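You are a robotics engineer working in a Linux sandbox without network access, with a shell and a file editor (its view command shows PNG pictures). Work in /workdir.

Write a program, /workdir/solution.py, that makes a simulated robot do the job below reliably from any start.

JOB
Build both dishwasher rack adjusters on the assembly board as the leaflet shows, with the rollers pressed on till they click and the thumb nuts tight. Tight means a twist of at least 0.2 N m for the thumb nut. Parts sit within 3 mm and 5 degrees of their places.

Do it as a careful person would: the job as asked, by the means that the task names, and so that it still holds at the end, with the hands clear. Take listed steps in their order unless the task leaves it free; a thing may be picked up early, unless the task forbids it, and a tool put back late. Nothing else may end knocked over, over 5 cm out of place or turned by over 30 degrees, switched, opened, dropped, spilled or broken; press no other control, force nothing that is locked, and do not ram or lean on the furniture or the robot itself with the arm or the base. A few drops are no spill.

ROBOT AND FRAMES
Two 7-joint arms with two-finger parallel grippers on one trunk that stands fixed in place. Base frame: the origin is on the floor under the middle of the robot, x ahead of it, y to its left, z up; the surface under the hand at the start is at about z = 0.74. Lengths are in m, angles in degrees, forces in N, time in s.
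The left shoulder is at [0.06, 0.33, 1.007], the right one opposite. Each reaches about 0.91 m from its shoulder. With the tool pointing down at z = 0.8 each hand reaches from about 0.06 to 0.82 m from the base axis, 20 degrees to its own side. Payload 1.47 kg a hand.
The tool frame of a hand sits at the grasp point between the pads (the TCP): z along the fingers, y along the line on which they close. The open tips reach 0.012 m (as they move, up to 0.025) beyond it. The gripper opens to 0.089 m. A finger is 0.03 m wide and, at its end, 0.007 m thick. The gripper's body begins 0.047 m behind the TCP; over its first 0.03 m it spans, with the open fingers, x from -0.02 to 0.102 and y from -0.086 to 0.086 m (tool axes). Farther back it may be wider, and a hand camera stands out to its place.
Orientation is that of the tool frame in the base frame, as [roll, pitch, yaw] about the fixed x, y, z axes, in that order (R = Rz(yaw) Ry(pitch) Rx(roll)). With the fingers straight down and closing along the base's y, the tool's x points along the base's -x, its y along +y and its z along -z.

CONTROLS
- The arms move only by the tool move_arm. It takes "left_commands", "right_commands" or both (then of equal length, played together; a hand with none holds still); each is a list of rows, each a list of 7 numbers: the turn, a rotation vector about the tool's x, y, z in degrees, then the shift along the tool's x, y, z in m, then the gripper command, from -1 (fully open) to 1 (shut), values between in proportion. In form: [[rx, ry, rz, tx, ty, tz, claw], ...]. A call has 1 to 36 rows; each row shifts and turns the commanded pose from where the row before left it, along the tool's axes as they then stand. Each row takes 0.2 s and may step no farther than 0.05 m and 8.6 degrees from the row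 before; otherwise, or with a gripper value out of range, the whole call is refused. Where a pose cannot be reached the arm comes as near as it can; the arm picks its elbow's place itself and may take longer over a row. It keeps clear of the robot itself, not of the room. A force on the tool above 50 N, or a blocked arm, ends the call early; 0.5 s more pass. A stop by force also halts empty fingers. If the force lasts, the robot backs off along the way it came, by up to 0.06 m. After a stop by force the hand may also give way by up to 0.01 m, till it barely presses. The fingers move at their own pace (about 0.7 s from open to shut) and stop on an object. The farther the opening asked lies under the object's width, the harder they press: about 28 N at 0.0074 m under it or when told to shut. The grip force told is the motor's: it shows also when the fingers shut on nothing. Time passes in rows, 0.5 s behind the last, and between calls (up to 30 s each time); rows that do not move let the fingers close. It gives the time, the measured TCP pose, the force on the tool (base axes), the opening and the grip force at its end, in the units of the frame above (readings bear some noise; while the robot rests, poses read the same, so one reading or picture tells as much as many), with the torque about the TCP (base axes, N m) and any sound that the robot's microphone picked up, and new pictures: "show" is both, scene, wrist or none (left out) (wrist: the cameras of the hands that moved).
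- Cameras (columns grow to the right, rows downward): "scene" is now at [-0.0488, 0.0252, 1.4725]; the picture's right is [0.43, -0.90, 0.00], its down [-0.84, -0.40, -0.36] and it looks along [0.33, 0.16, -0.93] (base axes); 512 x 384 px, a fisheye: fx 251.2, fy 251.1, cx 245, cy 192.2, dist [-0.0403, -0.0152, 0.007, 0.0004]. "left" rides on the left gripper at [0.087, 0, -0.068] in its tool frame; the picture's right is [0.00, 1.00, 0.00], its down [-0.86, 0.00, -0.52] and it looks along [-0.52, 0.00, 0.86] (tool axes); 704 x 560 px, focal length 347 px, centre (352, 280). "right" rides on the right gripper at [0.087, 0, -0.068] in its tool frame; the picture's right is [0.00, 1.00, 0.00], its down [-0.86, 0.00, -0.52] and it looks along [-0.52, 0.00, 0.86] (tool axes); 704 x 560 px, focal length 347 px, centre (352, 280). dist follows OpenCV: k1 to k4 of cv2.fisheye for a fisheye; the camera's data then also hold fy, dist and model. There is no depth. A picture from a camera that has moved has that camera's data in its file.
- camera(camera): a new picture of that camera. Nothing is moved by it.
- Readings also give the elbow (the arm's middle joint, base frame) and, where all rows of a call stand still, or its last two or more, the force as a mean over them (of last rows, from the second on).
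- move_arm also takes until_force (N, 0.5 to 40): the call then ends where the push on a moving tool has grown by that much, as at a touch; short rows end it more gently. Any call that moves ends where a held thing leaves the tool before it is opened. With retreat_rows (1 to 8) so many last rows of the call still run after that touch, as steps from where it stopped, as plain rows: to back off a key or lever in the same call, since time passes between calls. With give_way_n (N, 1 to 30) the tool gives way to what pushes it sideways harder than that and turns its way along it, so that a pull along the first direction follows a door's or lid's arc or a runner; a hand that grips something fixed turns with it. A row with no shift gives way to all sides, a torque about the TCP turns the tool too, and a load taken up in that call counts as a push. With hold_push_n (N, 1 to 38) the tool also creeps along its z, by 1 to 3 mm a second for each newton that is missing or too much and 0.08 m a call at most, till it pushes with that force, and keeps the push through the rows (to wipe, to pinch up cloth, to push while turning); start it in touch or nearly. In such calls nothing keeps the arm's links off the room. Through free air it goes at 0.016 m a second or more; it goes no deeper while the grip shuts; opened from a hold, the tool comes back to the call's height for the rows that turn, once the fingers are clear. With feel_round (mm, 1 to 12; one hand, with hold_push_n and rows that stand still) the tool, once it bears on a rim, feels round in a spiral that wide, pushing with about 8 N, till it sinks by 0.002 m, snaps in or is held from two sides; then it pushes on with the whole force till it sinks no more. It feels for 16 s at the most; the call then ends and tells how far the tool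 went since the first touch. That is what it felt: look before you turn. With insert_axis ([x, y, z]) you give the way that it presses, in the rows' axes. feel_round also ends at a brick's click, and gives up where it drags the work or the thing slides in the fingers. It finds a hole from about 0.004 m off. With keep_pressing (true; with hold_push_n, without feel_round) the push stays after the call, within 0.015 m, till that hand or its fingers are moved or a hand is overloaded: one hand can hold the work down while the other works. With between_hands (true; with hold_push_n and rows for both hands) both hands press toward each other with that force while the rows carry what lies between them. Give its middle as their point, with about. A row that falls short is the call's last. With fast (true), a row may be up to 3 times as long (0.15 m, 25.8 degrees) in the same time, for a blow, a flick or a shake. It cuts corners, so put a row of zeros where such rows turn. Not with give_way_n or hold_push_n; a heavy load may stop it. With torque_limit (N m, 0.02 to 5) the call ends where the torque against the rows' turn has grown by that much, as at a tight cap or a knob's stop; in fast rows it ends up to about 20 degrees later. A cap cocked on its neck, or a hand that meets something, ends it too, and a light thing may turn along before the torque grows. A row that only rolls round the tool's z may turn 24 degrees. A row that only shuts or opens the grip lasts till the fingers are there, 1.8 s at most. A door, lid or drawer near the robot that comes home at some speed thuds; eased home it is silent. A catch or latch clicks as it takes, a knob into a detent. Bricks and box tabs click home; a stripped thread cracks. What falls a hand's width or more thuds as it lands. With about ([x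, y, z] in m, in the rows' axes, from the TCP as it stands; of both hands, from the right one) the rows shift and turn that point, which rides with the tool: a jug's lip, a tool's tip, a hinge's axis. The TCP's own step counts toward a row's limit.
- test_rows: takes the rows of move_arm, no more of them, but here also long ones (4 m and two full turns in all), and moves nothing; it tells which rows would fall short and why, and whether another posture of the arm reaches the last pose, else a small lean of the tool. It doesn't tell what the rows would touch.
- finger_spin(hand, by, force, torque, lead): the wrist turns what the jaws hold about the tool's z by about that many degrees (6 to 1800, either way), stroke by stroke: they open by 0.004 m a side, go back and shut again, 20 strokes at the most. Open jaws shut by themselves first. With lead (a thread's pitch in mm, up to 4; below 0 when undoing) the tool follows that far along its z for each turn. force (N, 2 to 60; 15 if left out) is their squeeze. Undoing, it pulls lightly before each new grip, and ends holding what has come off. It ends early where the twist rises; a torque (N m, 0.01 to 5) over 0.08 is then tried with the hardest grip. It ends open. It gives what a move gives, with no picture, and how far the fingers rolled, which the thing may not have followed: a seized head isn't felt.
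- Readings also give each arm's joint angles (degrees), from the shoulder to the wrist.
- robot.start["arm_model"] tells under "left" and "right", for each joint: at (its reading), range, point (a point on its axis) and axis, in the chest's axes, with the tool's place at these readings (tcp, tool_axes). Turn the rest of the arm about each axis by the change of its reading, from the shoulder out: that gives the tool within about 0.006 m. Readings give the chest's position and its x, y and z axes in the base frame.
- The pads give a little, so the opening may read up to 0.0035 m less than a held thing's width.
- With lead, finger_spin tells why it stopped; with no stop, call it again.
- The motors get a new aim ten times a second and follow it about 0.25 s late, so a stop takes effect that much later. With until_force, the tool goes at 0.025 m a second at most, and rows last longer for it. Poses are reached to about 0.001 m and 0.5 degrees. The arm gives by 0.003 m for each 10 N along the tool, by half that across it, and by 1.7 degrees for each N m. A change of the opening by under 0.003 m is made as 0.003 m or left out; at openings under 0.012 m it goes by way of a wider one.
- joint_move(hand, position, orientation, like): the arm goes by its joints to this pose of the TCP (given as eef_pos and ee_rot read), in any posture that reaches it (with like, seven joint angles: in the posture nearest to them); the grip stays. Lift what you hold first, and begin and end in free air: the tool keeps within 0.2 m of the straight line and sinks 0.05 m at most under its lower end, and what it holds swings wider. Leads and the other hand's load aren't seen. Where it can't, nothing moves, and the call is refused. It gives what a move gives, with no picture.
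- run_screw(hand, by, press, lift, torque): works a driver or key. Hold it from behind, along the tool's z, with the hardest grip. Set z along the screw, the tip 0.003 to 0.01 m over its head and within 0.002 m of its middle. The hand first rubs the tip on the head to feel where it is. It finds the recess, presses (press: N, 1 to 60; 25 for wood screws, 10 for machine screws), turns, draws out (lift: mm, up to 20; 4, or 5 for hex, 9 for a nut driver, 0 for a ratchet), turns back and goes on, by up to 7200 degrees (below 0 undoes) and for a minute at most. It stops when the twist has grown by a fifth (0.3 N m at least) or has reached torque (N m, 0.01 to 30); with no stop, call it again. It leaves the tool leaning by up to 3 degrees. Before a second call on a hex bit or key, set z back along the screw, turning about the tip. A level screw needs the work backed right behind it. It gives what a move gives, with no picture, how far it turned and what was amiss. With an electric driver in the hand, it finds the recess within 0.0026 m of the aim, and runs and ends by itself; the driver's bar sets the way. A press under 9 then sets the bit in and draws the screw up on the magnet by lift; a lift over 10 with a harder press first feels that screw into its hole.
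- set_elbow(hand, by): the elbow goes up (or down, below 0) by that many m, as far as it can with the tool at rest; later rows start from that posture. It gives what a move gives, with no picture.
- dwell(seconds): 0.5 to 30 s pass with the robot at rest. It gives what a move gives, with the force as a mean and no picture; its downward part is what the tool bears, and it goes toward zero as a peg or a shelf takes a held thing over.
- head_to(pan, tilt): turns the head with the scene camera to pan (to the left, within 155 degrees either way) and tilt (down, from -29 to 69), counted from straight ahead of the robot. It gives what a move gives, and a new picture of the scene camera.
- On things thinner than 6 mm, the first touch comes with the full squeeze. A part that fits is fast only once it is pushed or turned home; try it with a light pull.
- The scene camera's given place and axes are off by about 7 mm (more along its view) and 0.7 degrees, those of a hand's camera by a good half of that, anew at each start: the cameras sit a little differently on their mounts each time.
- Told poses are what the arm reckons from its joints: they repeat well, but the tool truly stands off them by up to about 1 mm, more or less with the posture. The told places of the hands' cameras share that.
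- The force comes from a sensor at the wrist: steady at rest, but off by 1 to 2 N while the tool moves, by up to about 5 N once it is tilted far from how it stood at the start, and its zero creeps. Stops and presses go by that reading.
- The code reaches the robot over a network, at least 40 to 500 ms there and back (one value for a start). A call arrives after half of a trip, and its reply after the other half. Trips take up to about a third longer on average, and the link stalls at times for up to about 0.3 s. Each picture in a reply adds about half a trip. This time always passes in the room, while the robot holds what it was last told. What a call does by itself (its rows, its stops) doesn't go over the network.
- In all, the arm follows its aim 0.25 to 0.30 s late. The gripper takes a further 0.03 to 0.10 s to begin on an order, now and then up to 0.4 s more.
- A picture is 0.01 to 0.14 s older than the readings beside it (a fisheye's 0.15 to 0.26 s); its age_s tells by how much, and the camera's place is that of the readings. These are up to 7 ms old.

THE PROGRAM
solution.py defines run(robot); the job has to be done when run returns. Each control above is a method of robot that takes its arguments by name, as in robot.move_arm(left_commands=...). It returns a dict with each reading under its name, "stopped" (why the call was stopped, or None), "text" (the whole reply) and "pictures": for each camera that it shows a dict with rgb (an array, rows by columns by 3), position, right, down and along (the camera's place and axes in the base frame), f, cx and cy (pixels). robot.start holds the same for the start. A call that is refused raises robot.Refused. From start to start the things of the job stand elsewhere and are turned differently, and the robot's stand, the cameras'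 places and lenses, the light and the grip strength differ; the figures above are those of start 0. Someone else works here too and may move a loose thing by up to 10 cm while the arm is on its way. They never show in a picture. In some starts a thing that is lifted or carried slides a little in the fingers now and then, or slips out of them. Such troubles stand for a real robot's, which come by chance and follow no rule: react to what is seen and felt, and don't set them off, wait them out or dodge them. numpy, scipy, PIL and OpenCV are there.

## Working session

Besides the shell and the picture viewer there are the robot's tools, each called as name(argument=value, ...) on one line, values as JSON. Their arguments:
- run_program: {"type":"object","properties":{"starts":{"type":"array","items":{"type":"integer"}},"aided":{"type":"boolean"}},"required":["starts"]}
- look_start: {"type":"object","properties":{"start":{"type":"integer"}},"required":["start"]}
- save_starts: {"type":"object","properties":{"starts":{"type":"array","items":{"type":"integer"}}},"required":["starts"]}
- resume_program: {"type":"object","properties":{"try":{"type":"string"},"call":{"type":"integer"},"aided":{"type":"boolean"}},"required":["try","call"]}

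Start 0 reads:
time_s: 0.0
left_eef_pos: [0.4235, 0.1869, 1.0361]
left_ee_rot: [-180.0, 0.0, 180.0]
left_ft_force: [0.0, 0.0, 0.0]
left_moment: [0.0, 0.0, 0.0]
left_grip_width: 0.0887
left_grasp_force: 0.1
left_joint angles: [64.2, -21.9, -36.2, 122.7, -13.2, 75.6, -146.6]
left_elbow: [0.057, 0.407, 1.2952]
right_eef_pos: [0.5185, -0.2761, 0.9939]
right_ee_rot: [180.0, 0.0, -180.0]
right_ft_force: [0.0, 0.0, 0.0]
right_moment: [0.0, 0.0, 0.0]
right_grip_width: 0.0887
right_grasp_force: 0.0
right_joint angles: [-79.1, 33.6, 101.3, 113.2, -34.0, 76.7, -146.8]
right_elbow: [0.1401, -0.471, 1.2569]
chest position: [-0.0003, -0.0001, 1.007]
chest axes: [[1.0, 0.0, 0.0], [0.0, 1.0, 0.0], [0.0, 0.0, 1.0]]
head pan, tilt: [25.4, 68.8]
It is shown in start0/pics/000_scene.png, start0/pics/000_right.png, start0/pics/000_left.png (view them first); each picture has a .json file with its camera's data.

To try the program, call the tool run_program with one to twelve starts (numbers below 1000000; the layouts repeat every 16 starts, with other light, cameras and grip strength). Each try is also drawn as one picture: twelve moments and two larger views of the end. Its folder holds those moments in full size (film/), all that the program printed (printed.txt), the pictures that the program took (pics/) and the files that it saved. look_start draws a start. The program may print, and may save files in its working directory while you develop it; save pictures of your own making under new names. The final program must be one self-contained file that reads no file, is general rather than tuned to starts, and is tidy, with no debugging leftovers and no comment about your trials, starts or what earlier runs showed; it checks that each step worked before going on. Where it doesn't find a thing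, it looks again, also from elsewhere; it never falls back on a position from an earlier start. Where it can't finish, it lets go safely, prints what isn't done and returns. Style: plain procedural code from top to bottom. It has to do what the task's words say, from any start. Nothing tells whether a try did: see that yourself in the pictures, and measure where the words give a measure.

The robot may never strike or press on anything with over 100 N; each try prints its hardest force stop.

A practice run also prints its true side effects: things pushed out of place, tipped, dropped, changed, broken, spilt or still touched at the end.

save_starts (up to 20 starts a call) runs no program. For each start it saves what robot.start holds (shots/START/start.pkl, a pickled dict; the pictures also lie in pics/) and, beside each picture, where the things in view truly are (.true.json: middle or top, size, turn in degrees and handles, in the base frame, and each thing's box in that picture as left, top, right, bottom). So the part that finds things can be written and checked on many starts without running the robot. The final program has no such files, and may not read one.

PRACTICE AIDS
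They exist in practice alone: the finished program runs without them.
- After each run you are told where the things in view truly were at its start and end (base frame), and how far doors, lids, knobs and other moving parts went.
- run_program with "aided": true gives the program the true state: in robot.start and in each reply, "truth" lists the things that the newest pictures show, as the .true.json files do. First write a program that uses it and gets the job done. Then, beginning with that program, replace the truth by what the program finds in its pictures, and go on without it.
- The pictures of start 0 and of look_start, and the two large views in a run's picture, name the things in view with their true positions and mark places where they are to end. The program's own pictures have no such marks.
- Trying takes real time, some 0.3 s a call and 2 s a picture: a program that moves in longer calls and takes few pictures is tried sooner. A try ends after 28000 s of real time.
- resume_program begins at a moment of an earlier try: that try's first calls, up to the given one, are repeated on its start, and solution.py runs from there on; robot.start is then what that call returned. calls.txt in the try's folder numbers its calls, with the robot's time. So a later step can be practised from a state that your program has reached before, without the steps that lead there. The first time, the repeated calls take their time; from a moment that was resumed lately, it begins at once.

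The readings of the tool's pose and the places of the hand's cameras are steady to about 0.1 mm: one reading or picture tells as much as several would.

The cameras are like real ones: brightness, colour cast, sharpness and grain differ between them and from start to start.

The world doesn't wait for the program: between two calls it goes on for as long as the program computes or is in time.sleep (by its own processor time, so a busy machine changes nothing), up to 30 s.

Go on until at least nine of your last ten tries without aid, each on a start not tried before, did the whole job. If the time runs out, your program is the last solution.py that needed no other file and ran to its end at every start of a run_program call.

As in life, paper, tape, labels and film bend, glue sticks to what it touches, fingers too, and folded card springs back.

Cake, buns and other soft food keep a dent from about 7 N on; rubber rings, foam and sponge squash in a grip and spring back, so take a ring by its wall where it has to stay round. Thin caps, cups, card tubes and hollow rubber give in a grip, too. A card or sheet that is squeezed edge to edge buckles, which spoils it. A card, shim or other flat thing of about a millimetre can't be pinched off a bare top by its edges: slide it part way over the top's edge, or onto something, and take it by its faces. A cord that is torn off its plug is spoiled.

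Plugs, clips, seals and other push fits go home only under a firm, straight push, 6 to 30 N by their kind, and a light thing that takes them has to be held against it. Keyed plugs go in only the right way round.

```bash
cd /workdir; ls -laR . | head -50; cat start0/pics/*.json
```

```text
.:
total 16
drwxr-xr-x  4 agent agent 4096 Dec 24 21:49 .
drwxr-xr-x 22 root  root  4096 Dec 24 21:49 ..
drwxr-xr-x  2 agent agent 4096 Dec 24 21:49 pics
drwxr-xr-x  3 agent agent 4096 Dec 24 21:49 start0

./pics:
total 8
drwxr-xr-x 2 agent agent 4096 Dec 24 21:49 .
drwxr-xr-x 4 agent agent 4096 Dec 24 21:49 ..

./start0:
total 12
drwxr-xr-x 3 agent agent 4096 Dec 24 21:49 .
drwxr-xr-x 4 agent agent 4096 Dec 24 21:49 ..
drwxr-xr-x 2 agent agent 4096 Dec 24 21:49 pics

./start0/pics:
total 1576
drwxr-xr-x 2 agent agent   4096 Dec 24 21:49 .
drwxr-xr-x 3 agent agent   4096 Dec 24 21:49 ..
-rw-r--r-- 1 agent agent    196 Jan  1  1970 000_left.json
-rw-r--r-- 1 agent agent 663919 Jan  1  1970 000_left.png
-rw-r--r-- 1 agent agent    196 Jan  1  1970 000_right.json
-rw-r--r-- 1 agent agent 617474 Jan  1  1970 000_right.png
-rw-r--r-- 1 agent agent    274 Jan  1  1970 000_scene.json
-rw-r--r-- 1 agent agent 304068 Jan  1  1970 000_scene.png
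{"position": [0.3357, 0.1878, 1.1036], "right": [-0.0017, 1.0, -0.0005], "down": [0.8557, 0.0017, 0.5175], "along": [0.5175, 0.0005, -0.8557], "f": 346.9, "cx": 352.0, "cy": 280.0, "age_s": 0.024}{"position": [0.4313, -0.2767, 1.0622], "right": [-0.0002, 1.0, -0.0007], "down": [0.8554, 0.0006, 0.518], "along": [0.518, -0.0005, -0.8554], "f": 346.9, "cx": 352.0, "cy": 280.0, "age_s": 0.014}{"position": [-0.0488, 0.0252, 1.4725], "right": [0.4283, -0.9036, 0.0], "down": [-0.8422, -0.3992, -0.3624], "along": [0.3274, 0.1552, -0.932], "f": 251.2, "cx": 245.0, "cy": 192.2, "fy": 251.1, "dist": [-0.0403, -0.0152, 0.007, 0.0004], "model": "fisheye", "age_s": 0.207}
```

View /workdir/start0/pics/000_scene.png

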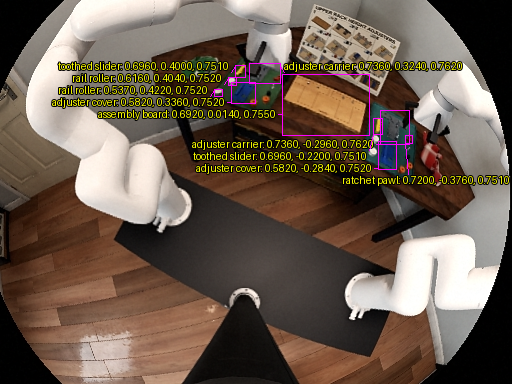

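View /workdir/start0/pics/000_right.png

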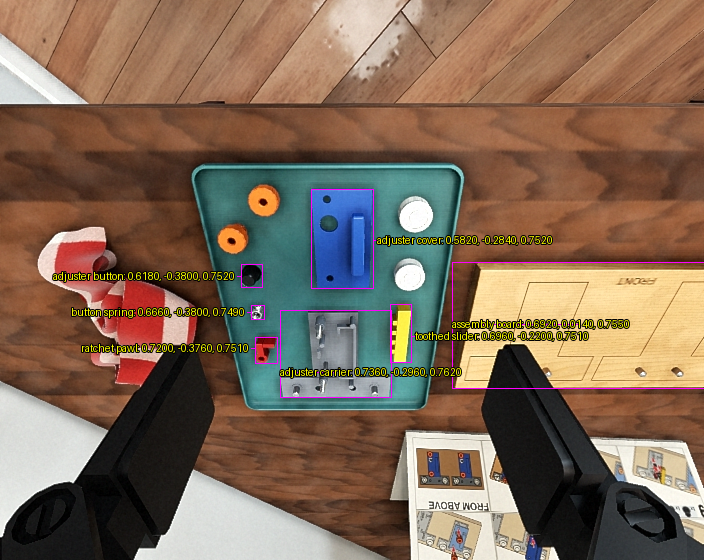

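View /workdir/start0/pics/000_left.png

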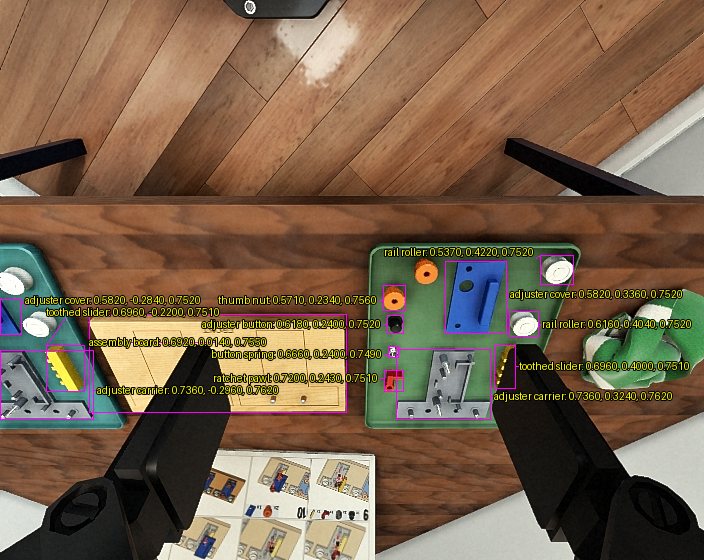

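save_starts(starts=[0,1,2,3,4,5,6,7,8,9,10,11,12,13,14,15])

```text
shots/0: start.pkl, pics/000_scene.true.json, pics/000_right.true.json, pics/000_left.true.json
shots/1: start.pkl, pics/000_scene.true.json, pics/000_right.true.json, pics/000_left.true.json
shots/2: start.pkl, pics/000_scene.true.json, pics/000_right.true.json, pics/000_left.true.json
shots/3: start.pkl, pics/000_scene.true.json, pics/000_right.true.json, pics/000_left.true.json
shots/4: start.pkl, pics/000_scene.true.json, pics/000_right.true.json, pics/000_left.true.json
shots/5: start.pkl, pics/000_scene.true.json, pics/000_right.true.json, pics/000_left.true.json
shots/6: start.pkl, pics/000_scene.true.json, pics/000_right.true.json, pics/000_left.true.json
shots/7: start.pkl, pics/000_scene.true.json, pics/000_right.true.json, pics/000_left.true.json
shots/8: start.pkl, pics/000_scene.true.json, pics/000_right.true.json, pics/000_left.true.json
shots/9: start.pkl, pics/000_scene.true.json, pics/000_right.true.json, pics/000_left.true.json
shots/10: start.pkl, pics/000_scene.true.json, pics/000_right.true.json, pics/000_left.true.json
shots/11: start.pkl, pics/000_scene.true.json, pics/000_right.true.json, pics/000_left.true.json
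shots/12: start.pkl, pics/000_scene.true.json, pics/000_right.true.json, pics/000_left.true.json
shots/13: start.pkl, pics/000_scene.true.json, pics/000_right.true.json, pics/000_left.true.json
shots/14: start.pkl, pics/000_scene.true.json, pics/000_right.true.json, pics/000_left.true.json
shots/15: start.pkl, pics/000_scene.true.json, pics/000_right.true.json, pics/000_left.true.json
```

```bash
cd /workdir; nproc; free -g; python3 -V; python3 -c "import cv2,scipy,numpy;print(cv2.__version__,scipy.__version__,numpy.__version__)"; pip list 2>/dev/null | head -50
```

```text
2
               total        used        free      shared  buff/cache   available
Mem:               3           0           3           0           0           3
Swap:              0           0           0
Python 3.13.15
4.12.0 1.16.1 2.3.5
```

```bash
cd /workdir; ls -R shots/0; cat shots/0/pics/000_right.true.json; echo; cat shots/0/pics/000_left.true.json; echo; cat shots/0/pics/000_scene.true.json; python3 -c "
import pickle
d=pickle.load(open('shots/0/start.pkl','rb'))
for k,v in d.items():
    if k!='pictures': print(k,':',v)
for k,v in d['pictures'].items(): print(k,{a:(b if a!='rgb' else b.shape) for a,b in v.items()})
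"
```

```text
shots/0:
pics
start.pkl

shots/0/pics:
000_left.json
000_left.png
000_left.true.json
000_right.json
000_right.png
000_right.true.json
000_scene.json
000_scene.png
000_scene.true.json
{"time_s": 0.0, "things": [{"name": "assembly board", "centre": [0.692, 0.014, 0.755], "size": [0.32, 0.17, 0.03], "yaw": -90.0, "tilt": 0, "foot_top_z": [0.74, 0.77], "box": [452, 262, 704, 388]}, {"name": "adjuster carrier", "centre": [0.736, 0.324, 0.762], "size": [0.14, 0.138, 0.036], "yaw": -90.0, "tilt": 0, "foot_top_z": [0.744, 0.78]}, {"name": "toothed slider", "centre": [0.696, 0.4, 0.751], "size": [0.018, 0.076, 0.014], "yaw": -90.0, "tilt": 0, "foot_top_z": [0.744, 0.758]}, {"name": "ratchet pawl", "centre": [0.72, 0.243, 0.751], "size": [0.024, 0.03, 0.014], "yaw": -90.0, "tilt": 0, "foot_top_z": [0.744, 0.758]}, {"name": "button spring", "centre": [0.666, 0.24, 0.749], "size": [0.012, 0.012, 0.011], "yaw": -90.0, "tilt": 0, "foot_top_z": [0.744, 0.755]}, {"name": "adjuster button", "centre": [0.618, 0.24, 0.752], "size": [0.02, 0.02, 0.017], "yaw": -90.0, "tilt": 0, "foot_top_z": [0.744, 0.761]}, {"name": "adjuster cover", "centre": [0.582, 0.336, 0.752], "size": [0.056, 0.106, 0.016], "yaw": -90.0, "tilt": 0, "foot_top_z": [0.744, 0.76]}, {"name": "adjuster carrier", "centre": [0.736, -0.296, 0.762], "size": [0.14, 0.138, 0.036], "yaw": -90.0, "tilt": 0, "foot_top_z": [0.744, 0.78], "box": [280, 310, 391, 397]}, {"name": "toothed slider", "centre": [0.696, -0.22, 0.751], "size": [0.018, 0.076, 0.014], "yaw": -90.0, "tilt": 0, "foot_top_z": [0.744, 0.758], "box": [390, 304, 411, 362]}, {"name": "ratchet pawl", "centre": [0.72, -0.376, 0.751], "size": [0.024, 0.03, 0.014], "yaw": -90.0, "tilt": 0, "foot_top_z": [0.744, 0.758], "box": [255, 337, 277, 363]}, {"name":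 "button spring", "centre": [0.666, -0.38, 0.749], "size": [0.012, 0.012, 0.011], "yaw": -90.0, "tilt": 0, "foot_top_z": [0.744, 0.755], "box": [251, 305, 264, 319]}, {"name": "adjuster button", "centre": [0.618, -0.38, 0.752], "size": [0.02, 0.02, 0.017], "yaw": -90.0, "tilt": 0, "foot_top_z": [0.744, 0.761], "box": [241, 264, 262, 287]}, {"name": "adjuster cover", "centre": [0.582, -0.284, 0.752], "size": [0.056, 0.106, 0.016], "yaw": -90.0, "tilt": 0, "foot_top_z": [0.744, 0.76], "box": [311, 189, 373, 288]}, {"name": "rail roller", "centre": [0.616, 0.404, 0.752], "size": [0.03, 0.03, 0.016], "yaw": -90.0, "tilt": 0, "foot_top_z": [0.744, 0.76]}, {"name": "thumb nut", "centre": [0.571, 0.234, 0.756], "size": [0.026, 0.026, 0.024], "yaw": -90.0, "tilt": 0, "foot_top_z": [0.744, 0.768]}, {"name": "rail roller", "centre": [0.537, 0.422, 0.752], "size": [0.03, 0.03, 0.016], "yaw": -111.0, "tilt": 0, "foot_top_z": [0.744, 0.76]}]}
{"time_s": 0.0, "things": [{"name": "assembly board", "centre": [0.692, 0.014, 0.755], "size": [0.32, 0.17, 0.03], "yaw": -90.0, "tilt": 0, "foot_top_z": [0.74, 0.77], "box": [89, 314, 346, 412]}, {"name": "adjuster carrier", "centre": [0.736, 0.324, 0.762], "size": [0.14, 0.138, 0.036], "yaw": -90.0, "tilt": 0, "foot_top_z": [0.744, 0.78], "box": [396, 349, 490, 419]}, {"name": "toothed slider", "centre": [0.696, 0.4, 0.751], "size": [0.018, 0.076, 0.014], "yaw": -90.0, "tilt": 0, "foot_top_z": [0.744, 0.758], "box": [494, 345, 515, 388]}, {"name": "ratchet pawl", "centre": [0.72, 0.243, 0.751], "size": [0.024, 0.03, 0.014], "yaw": -90.0, "tilt": 0, "foot_top_z": [0.744, 0.758], "box": [384, 370, 403, 391]}, {"name": "button spring", "centre": [0.666, 0.24, 0.749], "size": [0.012, 0.012, 0.011], "yaw": -90.0, "tilt": 0, "foot_top_z": [0.744, 0.755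], "box": [388, 346, 398, 357]}, {"name": "adjuster button", "centre": [0.618, 0.24, 0.752], "size": [0.02, 0.02, 0.017], "yaw": -90.0, "tilt": 0, "foot_top_z": [0.744, 0.761], "box": [387, 315, 403, 333]}, {"name": "adjuster cover", "centre": [0.582, 0.336, 0.752], "size": [0.056, 0.106, 0.016], "yaw": -90.0, "tilt": 0, "foot_top_z": [0.744, 0.76], "box": [445, 261, 506, 333]}, {"name": "adjuster carrier", "centre": [0.736, -0.296, 0.762], "size": [0.14, 0.138, 0.036], "yaw": -90.0, "tilt": 0, "foot_top_z": [0.744, 0.78], "box": [0, 350, 93, 419]}, {"name": "toothed slider", "centre": [0.696, -0.22, 0.751], "size": [0.018, 0.076, 0.014], "yaw": -90.0, "tilt": 0, "foot_top_z": [0.744, 0.758], "box": [46, 345, 84, 391]}, {"name": "ratchet pawl", "centre": [0.72, -0.376, 0.751], "size": [0.024, 0.03, 0.014], "yaw": -90.0, "tilt": 0, "foot_top_z": [0.744, 0.758]}, {"name": "button spring", "centre": [0.666, -0.38, 0.749], "size": [0.012, 0.012, 0.011], "yaw": -90.0, "tilt": 0, "foot_top_z": [0.744, 0.755]}, {"name": "adjuster button", "centre": [0.618, -0.38, 0.752], "size": [0.02, 0.02, 0.017], "yaw": -90.0, "tilt": 0, "foot_top_z": [0.744, 0.761]}, {"name": "adjuster cover", "centre": [0.582, -0.284, 0.752], "size": [0.056, 0.106, 0.016], "yaw": -90.0, "tilt": 0, "foot_top_z": [0.744, 0.76], "box": [0, 299, 21, 334]}, {"name": "rail roller", "centre": [0.616, 0.404, 0.752], "size": [0.03, 0.03, 0.016], "yaw": -90.0, "tilt": 0, "foot_top_z": [0.744, 0.76], "box": [509, 311, 538, 336]}, {"name": "thumb nut", "centre": [0.571, 0.234, 0.756], "size": [0.026, 0.026, 0.024], "yaw": -90.0, "tilt": 0, "foot_top_z": [0.744, 0.768], "box": [383, 285, 405, 310]}, {"name": "rail roller", "centre": [0.537, 0.422, 0.752], "size": [0.03, 0.03, 0.016], "yaw": -111.0, "tilt": 0, "foot_top_z":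 [0.744, 0.76], "box": [540, 255, 573, 284]}]}
{"time_s": 0.0, "things": [{"name": "assembly board", "centre": [0.692, 0.014, 0.755], "size": [0.32, 0.17, 0.03], "yaw": -90.0, "tilt": 0, "foot_top_z": [0.74, 0.77], "box": [282, 74, 369, 135]}, {"name": "adjuster carrier", "centre": [0.736, 0.324, 0.762], "size": [0.14, 0.138, 0.036], "yaw": -90.0, "tilt": 0, "foot_top_z": [0.744, 0.78], "box": [249, 63, 280, 83]}, {"name": "toothed slider", "centre": [0.696, 0.4, 0.751], "size": [0.018, 0.076, 0.014], "yaw": -90.0, "tilt": 0, "foot_top_z": [0.744, 0.758], "box": [235, 65, 245, 77]}, {"name": "ratchet pawl", "centre": [0.72, 0.243, 0.751], "size": [0.024, 0.03, 0.014], "yaw": -90.0, "tilt": 0, "foot_top_z": [0.744, 0.758]}, {"name": "button spring", "centre": [0.666, 0.24, 0.749], "size": [0.012, 0.012, 0.011], "yaw": -90.0, "tilt": 0, "foot_top_z": [0.744, 0.755]}, {"name": "adjuster button", "centre": [0.618, 0.24, 0.752], "size": [0.02, 0.02, 0.017], "yaw": -90.0, "tilt": 0, "foot_top_z": [0.744, 0.761]}, {"name": "adjuster cover", "centre": [0.582, 0.336, 0.752], "size": [0.056, 0.106, 0.016], "yaw": -90.0, "tilt": 0, "foot_top_z": [0.744, 0.76], "box": [231, 82, 255, 103]}, {"name": "adjuster carrier", "centre": [0.736, -0.296, 0.762], "size": [0.14, 0.138, 0.036], "yaw": -90.0, "tilt": 0, "foot_top_z": [0.744, 0.78], "box": [380, 110, 409, 144]}, {"name": "toothed slider", "centre": [0.696, -0.22, 0.751], "size": [0.018, 0.076, 0.014], "yaw": -90.0, "tilt": 0, "foot_top_z": [0.744, 0.758], "box": [373, 118, 382, 134]}, {"name": "ratchet pawl", "centre": [0.72, -0.376, 0.751], "size": [0.024, 0.03, 0.014], "yaw": -90.0, "tilt": 0, "foot_top_z": [0.744, 0.758], "box": [405, 135, 412, 143]}, {"name": "button spring", "centre": [0.666, -0.38, 0.749], "size": [0.012, 0.012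, 0.011], "yaw": -90.0, "tilt": 0, "foot_top_z": [0.744, 0.755]}, {"name": "adjuster button", "centre": [0.618, -0.38, 0.752], "size": [0.02, 0.02, 0.017], "yaw": -90.0, "tilt": 0, "foot_top_z": [0.744, 0.761]}, {"name": "adjuster cover", "centre": [0.582, -0.284, 0.752], "size": [0.056, 0.106, 0.016], "yaw": -90.0, "tilt": 0, "foot_top_z": [0.744, 0.76], "box": [378, 141, 396, 169]}, {"name": "rail roller", "centre": [0.616, 0.404, 0.752], "size": [0.03, 0.03, 0.016], "yaw": -90.0, "tilt": 0, "foot_top_z": [0.744, 0.76], "box": [228, 77, 236, 85]}, {"name": "thumb nut", "centre": [0.571, 0.234, 0.756], "size": [0.026, 0.026, 0.024], "yaw": -90.0, "tilt": 0, "foot_top_z": [0.744, 0.768]}, {"name": "rail roller", "centre": [0.537, 0.422, 0.752], "size": [0.03, 0.03, 0.016], "yaw": -111.0, "tilt": 0, "foot_top_z": [0.744, 0.76], "box": [214, 89, 222, 96]}]}stopped : None
text : time_s: 0.0
left_eef_pos: [0.4235, 0.1869, 1.0361]
left_ee_rot: [-180.0, 0.0, 180.0]
left_ft_force: [0.0, 0.0, 0.0]
left_moment: [0.0, 0.0, 0.0]
left_grip_width: 0.0887
left_grasp_force: 0.1
left_joint angles: [64.2, -21.9, -36.2, 122.7, -13.2, 75.6, -146.6]
left_elbow: [0.057, 0.407, 1.2952]
right_eef_pos: [0.5185, -0.2761, 0.9939]
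right_ee_rot: [180.0, 0.0, -180.0]
right_ft_force: [0.0, 0.0, 0.0]
right_moment: [0.0, 0.0, 0.0]
right_grip_width: 0.0887
right_grasp_force: 0.0
right_joint angles: [-79.1, 33.6, 101.3, 113.2, -34.0, 76.7, -146.8]
right_elbow: [0.1401, -0.471, 1.2569]
chest position: [-0.0003, -0.0001, 1.007]
chest axes: [[1.0, 0.0, 0.0], [0.0, 1.0, 0.0], [0.0, 0.0, 1.0]]
head pan, tilt: [25.4, 68.8]
time_s : 0.0
left_eef_pos : [0.4235, 0.1869, 1.0361]
left_ee_rot : [-180.0, 0.0, 180.0]
left_ft_force : [0.0, 0.0, 0.0]
left_moment : [0.0, 0.0, 0.0]
left_grip_width : 0.0887
left_grasp_force : 0.1
left_joint angles : [64.2, -21.9, -36.2, 122.7, -13.2, 75.6, -146.6]
left_elbow : [0.057, 0.407, 1.2952]
right_eef_pos : [0.5185, -0.2761, 0.9939]
right_ee_rot : [180.0, 0.0, -180.0]
right_ft_force : [0.0, 0.0, 0.0]
right_moment : [0.0, 0.0, 0.0]
right_grip_width : 0.0887
right_grasp_force : 0.0
right_joint angles : [-79.1, 33.6, 101.3, 113.2, -34.0, 76.7, -146.8]
right_elbow : [0.1401, -0.471, 1.2569]
chest position : [-0.0003, -0.0001, 1.007]
chest axes : [[1.0, 0.0, 0.0], [0.0, 1.0, 0.0], [0.0, 0.0, 1.0]]
head pan, tilt : [25.4, 68.8]
arm_model : {'left': {'at': [64.24, -21.93, -36.25, 122.7, -13.2, 75.63, -146.62], 'range': [[-175.0, 175.0], [-116.0, 118.0], [-175.0, 175.0], [-3.0, 181.0], [-175.0, 175.0], [-95.0, 178.0], [-175.0, 175.0]], 'point': [[0.06, 0.33, 0.0], [0.06, 0.33, 0.0], [0.0124, 0.4286, 0.2718], [0.0575, 0.4067, 0.2876], [0.36, 0.2288, 0.2759], [0.36, 0.2288, 0.2759], [0.4235, 0.187, 0.1789]], 'axis': [[0.0, 0.0, -1.0], [0.9006, 0.4346, 0.0], [0.1623, -0.3364, -0.9276], [0.488, 0.8444, -0.2208], [-0.8094, 0.5325, 0.2477], [0.5497, 0.8353, 0.0004], [-0.0006, -0.0001, 1.0]], 'slides': [False, False, False, False, False, False, False], 'tcp': [0.4236, 0.187, 0.0291], 'tool_axes':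 [[-1.0, -0.0006, -0.0006], [-0.0006, 1.0, 0.0001], [0.0006, 0.0001, -1.0]]}, 'right': {'at': [-79.13, 33.64, 101.29, 113.25, -33.96, 76.73, -146.84], 'range': [[-175.0, 175.0], [-116.0, 118.0], [-175.0, 175.0], [-3.0, 181.0], [-175.0, 175.0], [-95.0, 178.0], [-175.0, 175.0]], 'point': [[0.06, -0.33, 0.0], [0.06, -0.33, 0.0], [0.0906, -0.4894, 0.2439], [0.1396, -0.4713, 0.2496], [0.4548, -0.3174, 0.2338], [0.4548, -0.3174, 0.2338], [0.5185, -0.2759, 0.1368]], 'axis': [[0.0, 0.0, 1.0], [0.9821, 0.1886, 0.0], [0.1045, -0.5441, 0.8325], [-0.3462, 0.7648, 0.5433], [0.8154, 0.5317, -0.229], [-0.5464, 0.8376, -0.0005], [0.0008, -0.0001, -1.0]], 'slides': [False, False, False, False, False, False, False], 'tcp': [0.5186, -0.2759, -0.013], 'tool_axes': [[-1.0, 0.0008, -0.0008], [0.0008, 1.0, -0.0001], [0.0008, -0.0001, -1.0]]}}
scene {'position': array([-0.0488,  0.0252,  1.4725]), 'right': array([ 0.4283, -0.9036,  0.    ]), 'down': array([-0.8422, -0.3992, -0.3624]), 'along': array([ 0.3274,  0.1552, -0.932 ]), 'f': 251.2, 'cx': 245.0, 'cy': 192.2, 'fy': 251.1, 'dist': array([-0.0403, -0.0152,  0.007 ,  0.0004]), 'model': 'fisheye', 'age_s': 0.207, 'rgb': (384, 512, 3)}
right {'position': array([ 0.4313, -0.2767,  1.0622]), 'right': array([-2.e-04,  1.e+00, -7.e-04]), 'down': array([8.554e-01, 6.000e-04, 5.180e-01]), 'along': array([ 5.180e-01, -5.000e-04, -8.554e-01]), 'f': 346.9, 'cx': 352.0, 'cy': 280.0, 'age_s': 0.014, 'rgb': (560, 704, 3)}
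left {'position': array([0.3357, 0.1878, 1.1036]), 'right': array([-1.7e-03,  1.0e+00, -5.0e-04]), 'down': array([0.8557, 0.0017, 0.5175]), 'along': array([ 5.175e-01,  5.000e-04, -8.557e-01]), 'f': 346.9, 'cx': 352.0, 'cy': 280.0, 'age_s': 0.024, 'rgb': (560, 704, 3)}
```

```bash
cd /workdir; python3 -c "
import json,pickle
for s in range(16):
    d=json.load(open(f'shots/{s}/pics/000_right.true.json'))
    p=pickle.load(open(f'shots/{s}/start.pkl','rb'))
    print('---',s,p['left_eef_pos'],p['left_ee_rot'],p['right_eef_pos'],p['right_ee_rot'],p['head pan, tilt'],p['chest position'])
    for t in d['things']: print('   ',t['name'],t['centre'],t['size'],t['yaw'],t['tilt'],t['foot_top_z'], [k for k in t if k not in ('name','centre','size','yaw','tilt','foot_top_z','box')])
" | head -150
python3 -c "
import cv2,numpy as np
for cam in ['left','right','scene']:
    ims=[cv2.resize(cv2.imread(f'/workdir/shots/{s}/pics/000_{cam}.png'),(480,380),interpolation=cv2.INTER_AREA) for s in range(16)]
    cv2.imwrite(f'/workdir/pics/all_{cam}.png',np.vstack([np.hstack(ims[i*4:i*4+4]) for i in range(4)]))
"
```

```text
--- 0 [0.4235, 0.1869, 1.0361] [-180.0, 0.0, 180.0] [0.5185, -0.2761, 0.9939] [180.0, 0.0, -180.0] [25.4, 68.8] [-0.0003, -0.0001, 1.007]
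    assembly board [0.692, 0.014, 0.755] [0.32, 0.17, 0.03] -90.0 0 [0.74, 0.77] []
    adjuster carrier [0.736, 0.324, 0.762] [0.14, 0.138, 0.036] -90.0 0 [0.744, 0.78] []
    toothed slider [0.696, 0.4, 0.751] [0.018, 0.076, 0.014] -90.0 0 [0.744, 0.758] []
    ratchet pawl [0.72, 0.243, 0.751] [0.024, 0.03, 0.014] -90.0 0 [0.744, 0.758] []
    button spring [0.666, 0.24, 0.749] [0.012, 0.012, 0.011] -90.0 0 [0.744, 0.755] []
    adjuster button [0.618, 0.24, 0.752] [0.02, 0.02, 0.017] -90.0 0 [0.744, 0.761] []
    adjuster cover [0.582, 0.336, 0.752] [0.056, 0.106, 0.016] -90.0 0 [0.744, 0.76] []
    adjuster carrier [0.736, -0.296, 0.762] [0.14, 0.138, 0.036] -90.0 0 [0.744, 0.78] []
    toothed slider [0.696, -0.22, 0.751] [0.018, 0.076, 0.014] -90.0 0 [0.744, 0.758] []
    ratchet pawl [0.72, -0.376, 0.751] [0.024, 0.03, 0.014] -90.0 0 [0.744, 0.758] []
    button spring [0.666, -0.38, 0.749] [0.012, 0.012, 0.011] -90.0 0 [0.744, 0.755] []
    adjuster button [0.618, -0.38, 0.752] [0.02, 0.02, 0.017] -90.0 0 [0.744, 0.761] []
    adjuster cover [0.582, -0.284, 0.752] [0.056, 0.106, 0.016] -90.0 0 [0.744, 0.76] []
    rail roller [0.616, 0.404, 0.752] [0.03, 0.03, 0.016] -90.0 0 [0.744, 0.76] []
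    thumb nut [0.571, 0.234, 0.756] [0.026, 0.026, 0.024] -90.0 0 [0.744, 0.768] []
    rail roller [0.537, 0.422, 0.752] [0.03, 0.03, 0.016] -111.0 0 [0.744, 0.76] []
--- 1 [0.3863, 0.0632, 1.0563] [180.0, 0.0, 180.0] [0.3733, -0.2735, 1.0865] [180.0, 0.0, 180.0] [14.5, 31.0] [-0.0002, -0.0001, 1.0068]
    assembly board [0.727, -0.092, 0.755] [0.32, 0.17, 0.03] -90.0 0 [0.74, 0.77] []
    adjuster carrier [0.771, 0.218, 0.762] [0.14, 0.138, 0.036] -90.0 0 [0.744, 0.78] []
    toothed slider [0.731, 0.294, 0.751] [0.018, 0.076, 0.014] -90.0 0 [0.744, 0.758] []
    ratchet pawl [0.755, 0.137, 0.751] [0.024, 0.03, 0.014] -90.0 0 [0.744, 0.758] []
    button spring [0.701, 0.134, 0.749] [0.012, 0.012, 0.011] -90.0 0 [0.744, 0.755] []
    adjuster button [0.653, 0.134, 0.752] [0.02, 0.02, 0.017] -90.0 0 [0.744, 0.761] []
    adjuster cover [0.617, 0.23, 0.752] [0.056, 0.106, 0.016] -90.0 0 [0.744, 0.76] []
    adjuster carrier [0.771, -0.402, 0.762] [0.14, 0.138, 0.036] -90.0 0 [0.744, 0.78] []
    toothed slider [0.731, -0.326, 0.751] [0.018, 0.076, 0.014] -90.0 0 [0.744, 0.758] []
    ratchet pawl [0.755, -0.482, 0.751] [0.024, 0.03, 0.014] -90.0 0 [0.744, 0.758] []
    button spring [0.701, -0.486, 0.749] [0.012, 0.012, 0.011] -90.0 0 [0.744, 0.755] []
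    adjuster button [0.653, -0.486, 0.752] [0.02, 0.02, 0.017] -90.0 0 [0.744, 0.761] []
    adjuster cover [0.617, -0.39, 0.752] [0.056, 0.106, 0.016] -90.0 0 [0.744, 0.76] []
    rail roller [0.651, 0.298, 0.752] [0.03, 0.03, 0.016] -90.0 0 [0.744, 0.76] []
    thumb nut [0.606, 0.128, 0.756] [0.026, 0.026, 0.024] -90.0 0 [0.744, 0.768] []
    rail roller [0.586, 0.298, 0.752] [0.03, 0.03, 0.016] -90.0 0 [0.744, 0.76] []
--- 2 [0.4479, 0.1154, 1.0472] [-180.0, 0.0, 180.0] [0.4096, -0.215, 1.0589] [180.0, 0.0, 180.0] [-0.3, 46.2] [0.0001, 0.0, 1.0071]
    assembly board [0.692, 0.014, 0.755] [0.32, 0.17, 0.03] -90.0 0 [0.74, 0.77] []
    adjuster carrier [0.736, 0.337, 0.762] [0.14, 0.138, 0.036] -89.0 0 [0.744, 0.78] []
    toothed slider [0.695, 0.412, 0.751] [0.018, 0.076, 0.014] -89.0 0 [0.744, 0.758] []
    ratchet pawl [0.722, 0.256, 0.751] [0.024, 0.03, 0.014] -89.0 0 [0.744, 0.758] []
    button spring [0.668, 0.252, 0.749] [0.012, 0.012, 0.011] -89.0 0 [0.744, 0.755] []
    adjuster button [0.62, 0.251, 0.752] [0.02, 0.02, 0.017] -89.0 0 [0.744, 0.761] []
    adjuster cover [0.582, 0.347, 0.752] [0.056, 0.106, 0.016] -89.0 0 [0.744, 0.76] []
    adjuster carrier [0.736, -0.303, 0.762] [0.14, 0.138, 0.036] -91.0 0 [0.744, 0.78] []
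    toothed slider [0.697, -0.226, 0.751] [0.018, 0.076, 0.014] -91.0 0 [0.744, 0.758] []
    ratchet pawl [0.719, -0.383, 0.751] [0.024, 0.03, 0.014] -91.0 0 [0.744, 0.758] []
    button spring [0.665, -0.385, 0.749] [0.012, 0.012, 0.011] -91.0 0 [0.744, 0.755] []
    adjuster button [0.617, -0.385, 0.752] [0.02, 0.02, 0.017] -91.0 0 [0.744, 0.761] []
    adjuster cover [0.582, -0.288, 0.752] [0.056, 0.106, 0.016] -91.0 0 [0.744, 0.76] []
    rail roller [0.615, 0.415, 0.752] [0.03, 0.03, 0.016] -89.0 0 [0.744, 0.76] []
    thumb nut [0.573, 0.245, 0.756] [0.026, 0.026, 0.024] -89.0 0 [0.744, 0.768] []
    rail roller [0.55, 0.414, 0.752] [0.03, 0.03, 0.016] -89.0 0 [0.744, 0.76] []
--- 3 [0.4415, 0.1396, 0.9927] [-180.0, 0.1, -180.0] [0.4166, -0.2001, 1.0558] [-180.0, 0.0, -179.9] [-4.7, 49.8] [-0.0003, 0.0001, 1.0072]
    assembly board [0.692, 0.014, 0.755] [0.32, 0.17, 0.03] -90.0 0 [0.74, 0.77] []
    adjuster carrier [0.736, 0.324, 0.762] [0.14, 0.138, 0.036] -90.0 0 [0.744, 0.78] []
    toothed slider [0.696, 0.4, 0.751] [0.018, 0.076, 0.014] -90.0 0 [0.744, 0.758] []
    ratchet pawl [0.72, 0.243, 0.751] [0.024, 0.03, 0.014] -90.0 0 [0.744, 0.758] []
    button spring [0.666, 0.24, 0.749] [0.012, 0.012, 0.011] -90.0 0 [0.744, 0.755] []
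    adjuster button [0.618, 0.24, 0.752] [0.02, 0.02, 0.017] -90.0 0 [0.744, 0.761] []
    adjuster cover [0.582, 0.336, 0.752] [0.056, 0.106, 0.016] -90.0 0 [0.744, 0.76] []
    adjuster carrier [0.736, -0.296, 0.762] [0.14, 0.138, 0.036] -90.0 0 [0.744, 0.78] []
    toothed slider [0.696, -0.22, 0.751] [0.018, 0.076, 0.014] -90.0 0 [0.744, 0.758] []
    ratchet pawl [0.72, -0.376, 0.751] [0.024, 0.03, 0.014] -90.0 0 [0.744, 0.758] []
    button spring [0.666, -0.38, 0.749] [0.012, 0.012, 0.011] -90.0 0 [0.744, 0.755] []
    adjuster button [0.626, -0.402, 0.752] [0.02, 0.02, 0.017] -172.0 0 [0.744, 0.761] []
    adjuster cover [0.582, -0.284, 0.752] [0.056, 0.106, 0.016] -90.0 0 [0.744, 0.76] []
    rail roller [0.616, 0.404, 0.752] [0.03, 0.03, 0.016] -90.0 0 [0.744, 0.76] []
    thumb nut [0.571, 0.234, 0.756] [0.026, 0.026, 0.024] -90.0 0 [0.744, 0.768] []
    rail roller [0.551, 0.404, 0.752] [0.03, 0.03, 0.016] -90.0 0 [0.744, 0.76] []
--- 4 [0.4433, 0.1337, 0.9936] [-180.0, 0.0, 180.0] [0.4062, -0.2222, 1.0457] [-180.0, 0.0, 180.0] [-0.9, 58.2] [-0.0, 0.0, 1.0069]
    assembly board [0.692, 0.014, 0.755] [0.32, 0.17, 0.03] -90.0 0 [0.74, 0.77] []
    adjuster carrier [0.736, 0.324, 0.762] [0.14, 0.138, 0.036] -90.0 0 [0.744, 0.78] []
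    toothed slider [0.696, 0.4, 0.751] [0.018, 0.076, 0.014] -90.0 0 [0.744, 0.758] []
    ratchet pawl [0.72, 0.243, 0.751] [0.024, 0.03, 0.014] -90.0 0 [0.744, 0.758] []
    button spring [0.666, 0.24, 0.749] [0.012, 0.012, 0.011] -90.0 0 [0.744, 0.755] []
    adjuster button [0.618, 0.24, 0.752] [0.02, 0.02, 0.017] -90.0 0 [0.744, 0.761] []
    adjuster cover [0.582, 0.336, 0.752] [0.056, 0.106, 0.016] -90.0 0 [0.744, 0.76] []
    adjuster carrier [0.736, -0.296, 0.762] [0.14, 0.138, 0.036] -90.0 0 [0.744, 0.78] []
    toothed slider [0.696, -0.22, 0.751] [0.018, 0.076, 0.014] -90.0 0 [0.744, 0.758] []
    ratchet pawl [0.72, -0.376, 0.751] [0.024, 0.03, 0.014] -90.0 0 [0.744, 0.758] []
    button spring [0.527, -0.404, 0.749] [0.012, 0.012, 0.011] -68.0 0 [0.744, 0.755] []
    adjuster button [0.618, -0.38, 0.752] [0.02, 0.02, 0.017] -90.0 0 [0.744, 0.761] []
    adjuster cover [0.582, -0.284, 0.752] [0.056, 0.106, 0.016] -90.0 0 [0.744, 0.76] []
    rail roller [0.616, 0.404, 0.752] [0.03, 0.03, 0.016] -90.0 0 [0.744, 0.76] []
    thumb nut [0.571, 0.234, 0.756] [0.026, 0.026, 0.024] -90.0 0 [0.744, 0.768] []
    rail roller [0.551, 0.404, 0.752] [0.03, 0.03, 0.016] -90.0 0 [0.744, 0.76] []
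--- 5 [0.477, 0.6342, 0.9962] [180.0, 0.0, -180.0] [0.5144, -0.3455, 1.018] [-180.0, 0.0, 180.0] [2.9, 47.0] [0.0002, 0.0001, 1.007]
    assembly board [0.727, -0.021, 0.755] [0.32, 0.17, 0.03] -90.0 0 [0.74, 0.77] []
    adjuster carrier [0.771, 0.288, 0.762] [0.14, 0.138, 0.036] -90.0 0 [0.744, 0.78] []
    toothed slider [0.731, 0.364, 0.751] [0.018, 0.076, 0.014] -90.0 0 [0.744, 0.758] []
    ratchet pawl [0.755, 0.208, 0.751] [0.024, 0.03, 0.014] -90.0 0 [0.744, 0.758] []
    button spring [0.701, 0.204, 0.749] [0.012, 0.012, 0.011] -90.0 0 [0.744, 0.755] []
    adjuster button [0.653, 0.204, 0.752] [0.02, 0.02, 0.017] -90.0 0 [0.744, 0.761] []
    adjuster cover [0.617, 0.3, 0.752] [0.056, 0.106, 0.016] -90.0 0 [0.744, 0.76] []
    adjuster carrier [0.771, -0.331, 0.762] [0.14, 0.138, 0.036] -90.0 0 [0.744, 0.78] []
    toothed slider [0.731, -0.255, 0.751] [0.018, 0.076, 0.014] -90.0 0 [0.744, 0.758] []
    ratchet pawl [0.755, -0.412, 0.751] [0.024, 0.03, 0.014] -90.0 0 [0.744, 0.758] []
    button spring [0.701, -0.415, 0.749] [0.012, 0.012, 0.011] -90.0 0 [0.744, 0.755] []
    adjuster button [0.653, -0.415, 0.752] [0.02, 0.02, 0.017] -90.0 0 [0.744, 0.761] []
    adjuster cover [0.617, -0.319, 0.752] [0.056, 0.106, 0.016] -90.0 0 [0.744, 0.76] []
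    rail roller [0.651, 0.368, 0.752] [0.03, 0.03, 0.016] -90.0 0 [0.744, 0.76] []
    rail roller [0.586, 0.368, 0.752] [0.03, 0.03, 0.016] -90.0 0 [0.744, 0.76] []
    rail roller [0.651, -0.251, 0.752] [0.03, 0.03, 0.016] -90.0 0 [0.744, 0.76] []
--- 6 [0.439, 0.1457, 1.0275] [180.0, 0.0, 180.0] [0.4118, -0.2111, 1.045] [-180.0, 0.0, -180.0] [9.1, 59.1] [-0.0, -0.0001, 1.007]
    assembly board [0.692, 0.014, 0.755] [0.32, 0.17, 0.03] -90.0 0 [0.74, 0.77] []
    adjuster carrier [0.74, 0.331, 0.762] [0.14, 0.138, 0.036] -89.0 0 [0.744, 0.78] []
    toothed slider [0.699, 0.406, 0.751] [0.018, 0.076, 0.014] -89.0 0 [0.744, 0.758] []
    ratchet pawl [0.725, 0.25, 0.751] [0.024, 0.03, 0.014] -89.0 0 [0.744, 0.758] []
    button spring [0.672, 0.245, 0.749] [0.012, 0.012, 0.011] -89.0 0 [0.744, 0.755] []
    adjuster button [0.624, 0.245, 0.752] [0.02, 0.02, 0.017] -89.0 0 [0.744, 0.761] []
    adjuster cover [0.586, 0.34, 0.752] [0.056, 0.106, 0.016] -89.0 0 [0.744, 0.76] []
    adjuster carrier [0.736, -0.296, 0.762] [0.14, 0.138, 0.036] -90.0 0 [0.744, 0.78] []
    toothed slider [0.696, -0.22, 0.751] [0.018, 0.076, 0.014] -90.0 0 [0.744, 0.758] []
    ratchet pawl [0.72, -0.376, 0.751] [0.024, 0.03, 0.014] -90.0 0 [0.744, 0.758] []
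    button spring [0.666, -0.38, 0.749] [0.012, 0.012, 0.011] -90.0 0 [0.744, 0.755] []
    adjuster button [0.618, -0.38, 0.752] [0.02, 0.02, 0.017] -90.0 0 [0.744, 0.761] []
    adjuster cover [0.582, -0.284, 0.752] [0.056, 0.106, 0.016] -90.0 0 [0.744, 0.76] []
    rail roller [0.619, 0.409, 0.752] [0.03, 0.03, 0.016] -89.0 0 [0.744, 0.76] []
    thumb nut [0.577, 0.238, 0.756] [0.026, 0.026, 0.024] -89.0 0 [0.744, 0.768] []
    rail roller [0.554, 0.408, 0.752] [0.03, 0.03, 0.016] -89.0 0 [0.744, 0.76] []
--- 7 [0.4213, 0.1915, 1.018] [-179.9, 0.0, 180.0] [0.4331, -0.1634, 1.0066] [-179.9, 0.1, -180.0] [24.6, 60.2] [0.0, -0.0001, 1.0069]
    assembly board [0.692, 0.085, 0.755] [0.32, 0.17, 0.03] -90.0 0 [0.74, 0.77] []
    adjuster carrier [0.742, 0.394, 0.762] [0.14, 0.138, 0.036] -90.0 0 [0.744, 0.78] []
    toothed slider [0.703, 0.47, 0.751] [0.018, 0.076, 0.014] -90.0 0 [0.744, 0.758] []
    ratchet pawl [0.726, 0.313, 0.751] [0.024, 0.03, 0.014] -90.0 0 [0.744, 0.758] []
    button spring [0.672, 0.31, 0.749] [0.012, 0.012, 0.011] -90.0 0 [0.744, 0.755] []
    adjuster button [0.624, 0.31, 0.752] [0.02, 0.02, 0.017] -90.0 0 [0.744, 0.761] []
    adjuster cover [0.588, 0.407, 0.752] [0.056, 0.106, 0.016] -90.0 0 [0.744, 0.76] []
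    adjuster carrier [0.741, -0.224, 0.762] [0.14, 0.138, 0.036] -88.0 0 [0.744, 0.78] []
    toothed slider [0.699, -0.15, 0.751] [0.018, 0.076, 0.014] -88.0 0 [0.744, 0.758] []
    ratchet pawl [0.822, -0.322, 0.751] [0.024, 0.03, 0.014] -136.0 0 [0.744, 0.758] []
    button spring [0.67, -0.325, 0.749] [0.012, 0.012, 0.011] -28.0 0 [0.744, 0.755] []
    adjuster button [0.625, -0.312, 0.752] [0.02, 0.02, 0.017] -88.0 0 [0.744, 0.761] []
    adjuster cover [0.587, -0.217, 0.752] [0.056, 0.106, 0.016] -88.0 0 [0.744, 0.76] []
    rail roller [0.623, 0.474, 0.752] [0.03, 0.03, 0.016] -90.0 0 [0.744, 0.76] []
    thumb nut [0.577, 0.305, 0.756] [0.026, 0.026, 0.024] -90.0 0 [0.744, 0.768] []
    rail roller [0.558, 0.475, 0.752] [0.03, 0.03, 0.016] -90.0 0 [0.744, 0.76] []
--- 8 [0.4201, 0.1928, 1.0173] [179.7, 0.0, 179.6] [0.3766, -0.108, 1.0633] [-180.0, 0.0, -180.0] [0.1, 57.4] [-0.0001, -0.0001, 1.007]
    assembly board [0.692, 0.085, 0.755] [0.32, 0.17, 0.03] -90.0 0 [0.74, 0.77] []
    adjuster carrier [0.745, 0.404, 0.762] [0.14, 0.138, 0.036] -90.0 0 [0.744, 0.78] []
    toothed slider [0.705, 0.48, 0.751] [0.018, 0.076, 0.014] -90.0 0 [0.744, 0.758] []
    ratchet pawl [0.728, 0.324, 0.751] [0.024, 0.03, 0.014] -90.0 0 [0.744, 0.758] []
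    button spring [0.674, 0.321, 0.749] [0.012, 0.012, 0.011] -90.0 0 [0.744, 0.755] []
    adjuster button [0.626, 0.321, 0.752] [0.02, 0.02, 0.017] -90.0 0 [0.744, 0.761] []
    adjuster cover [0.591, 0.417, 0.752] [0.056, 0.106, 0.016] -90.0 0 [0.744, 0.76] []
    adjuster carrier [0.736, -0.225, 0.762] [0.14, 0.138, 0.036] -90.0 0 [0.744, 0.78] []
    toothed slider [0.696, -0.149, 0.751] [0.018, 0.076, 0.014] -90.0 0 [0.744, 0.758] []
    ratchet pawl [0.72, -0.306, 0.751] [0.024, 0.03, 0.014] -90.0 0 [0.744, 0.758] []
    button spring [0.666, -0.309, 0.749] [0.012, 0.012, 0.011] -90.0 0 [0.744, 0.755] []
    adjuster button [0.618, -0.309, 0.752] [0.02, 0.02, 0.017] -90.0 0 [0.744, 0.761] []
    adjuster cover [0.582, -0.213, 0.752] [0.056, 0.106, 0.016] -90.0 0 [0.744, 0.76] []Exception ignored on flushing sys.stdout:
BrokenPipeError: [Errno 32] Broken pipe
```

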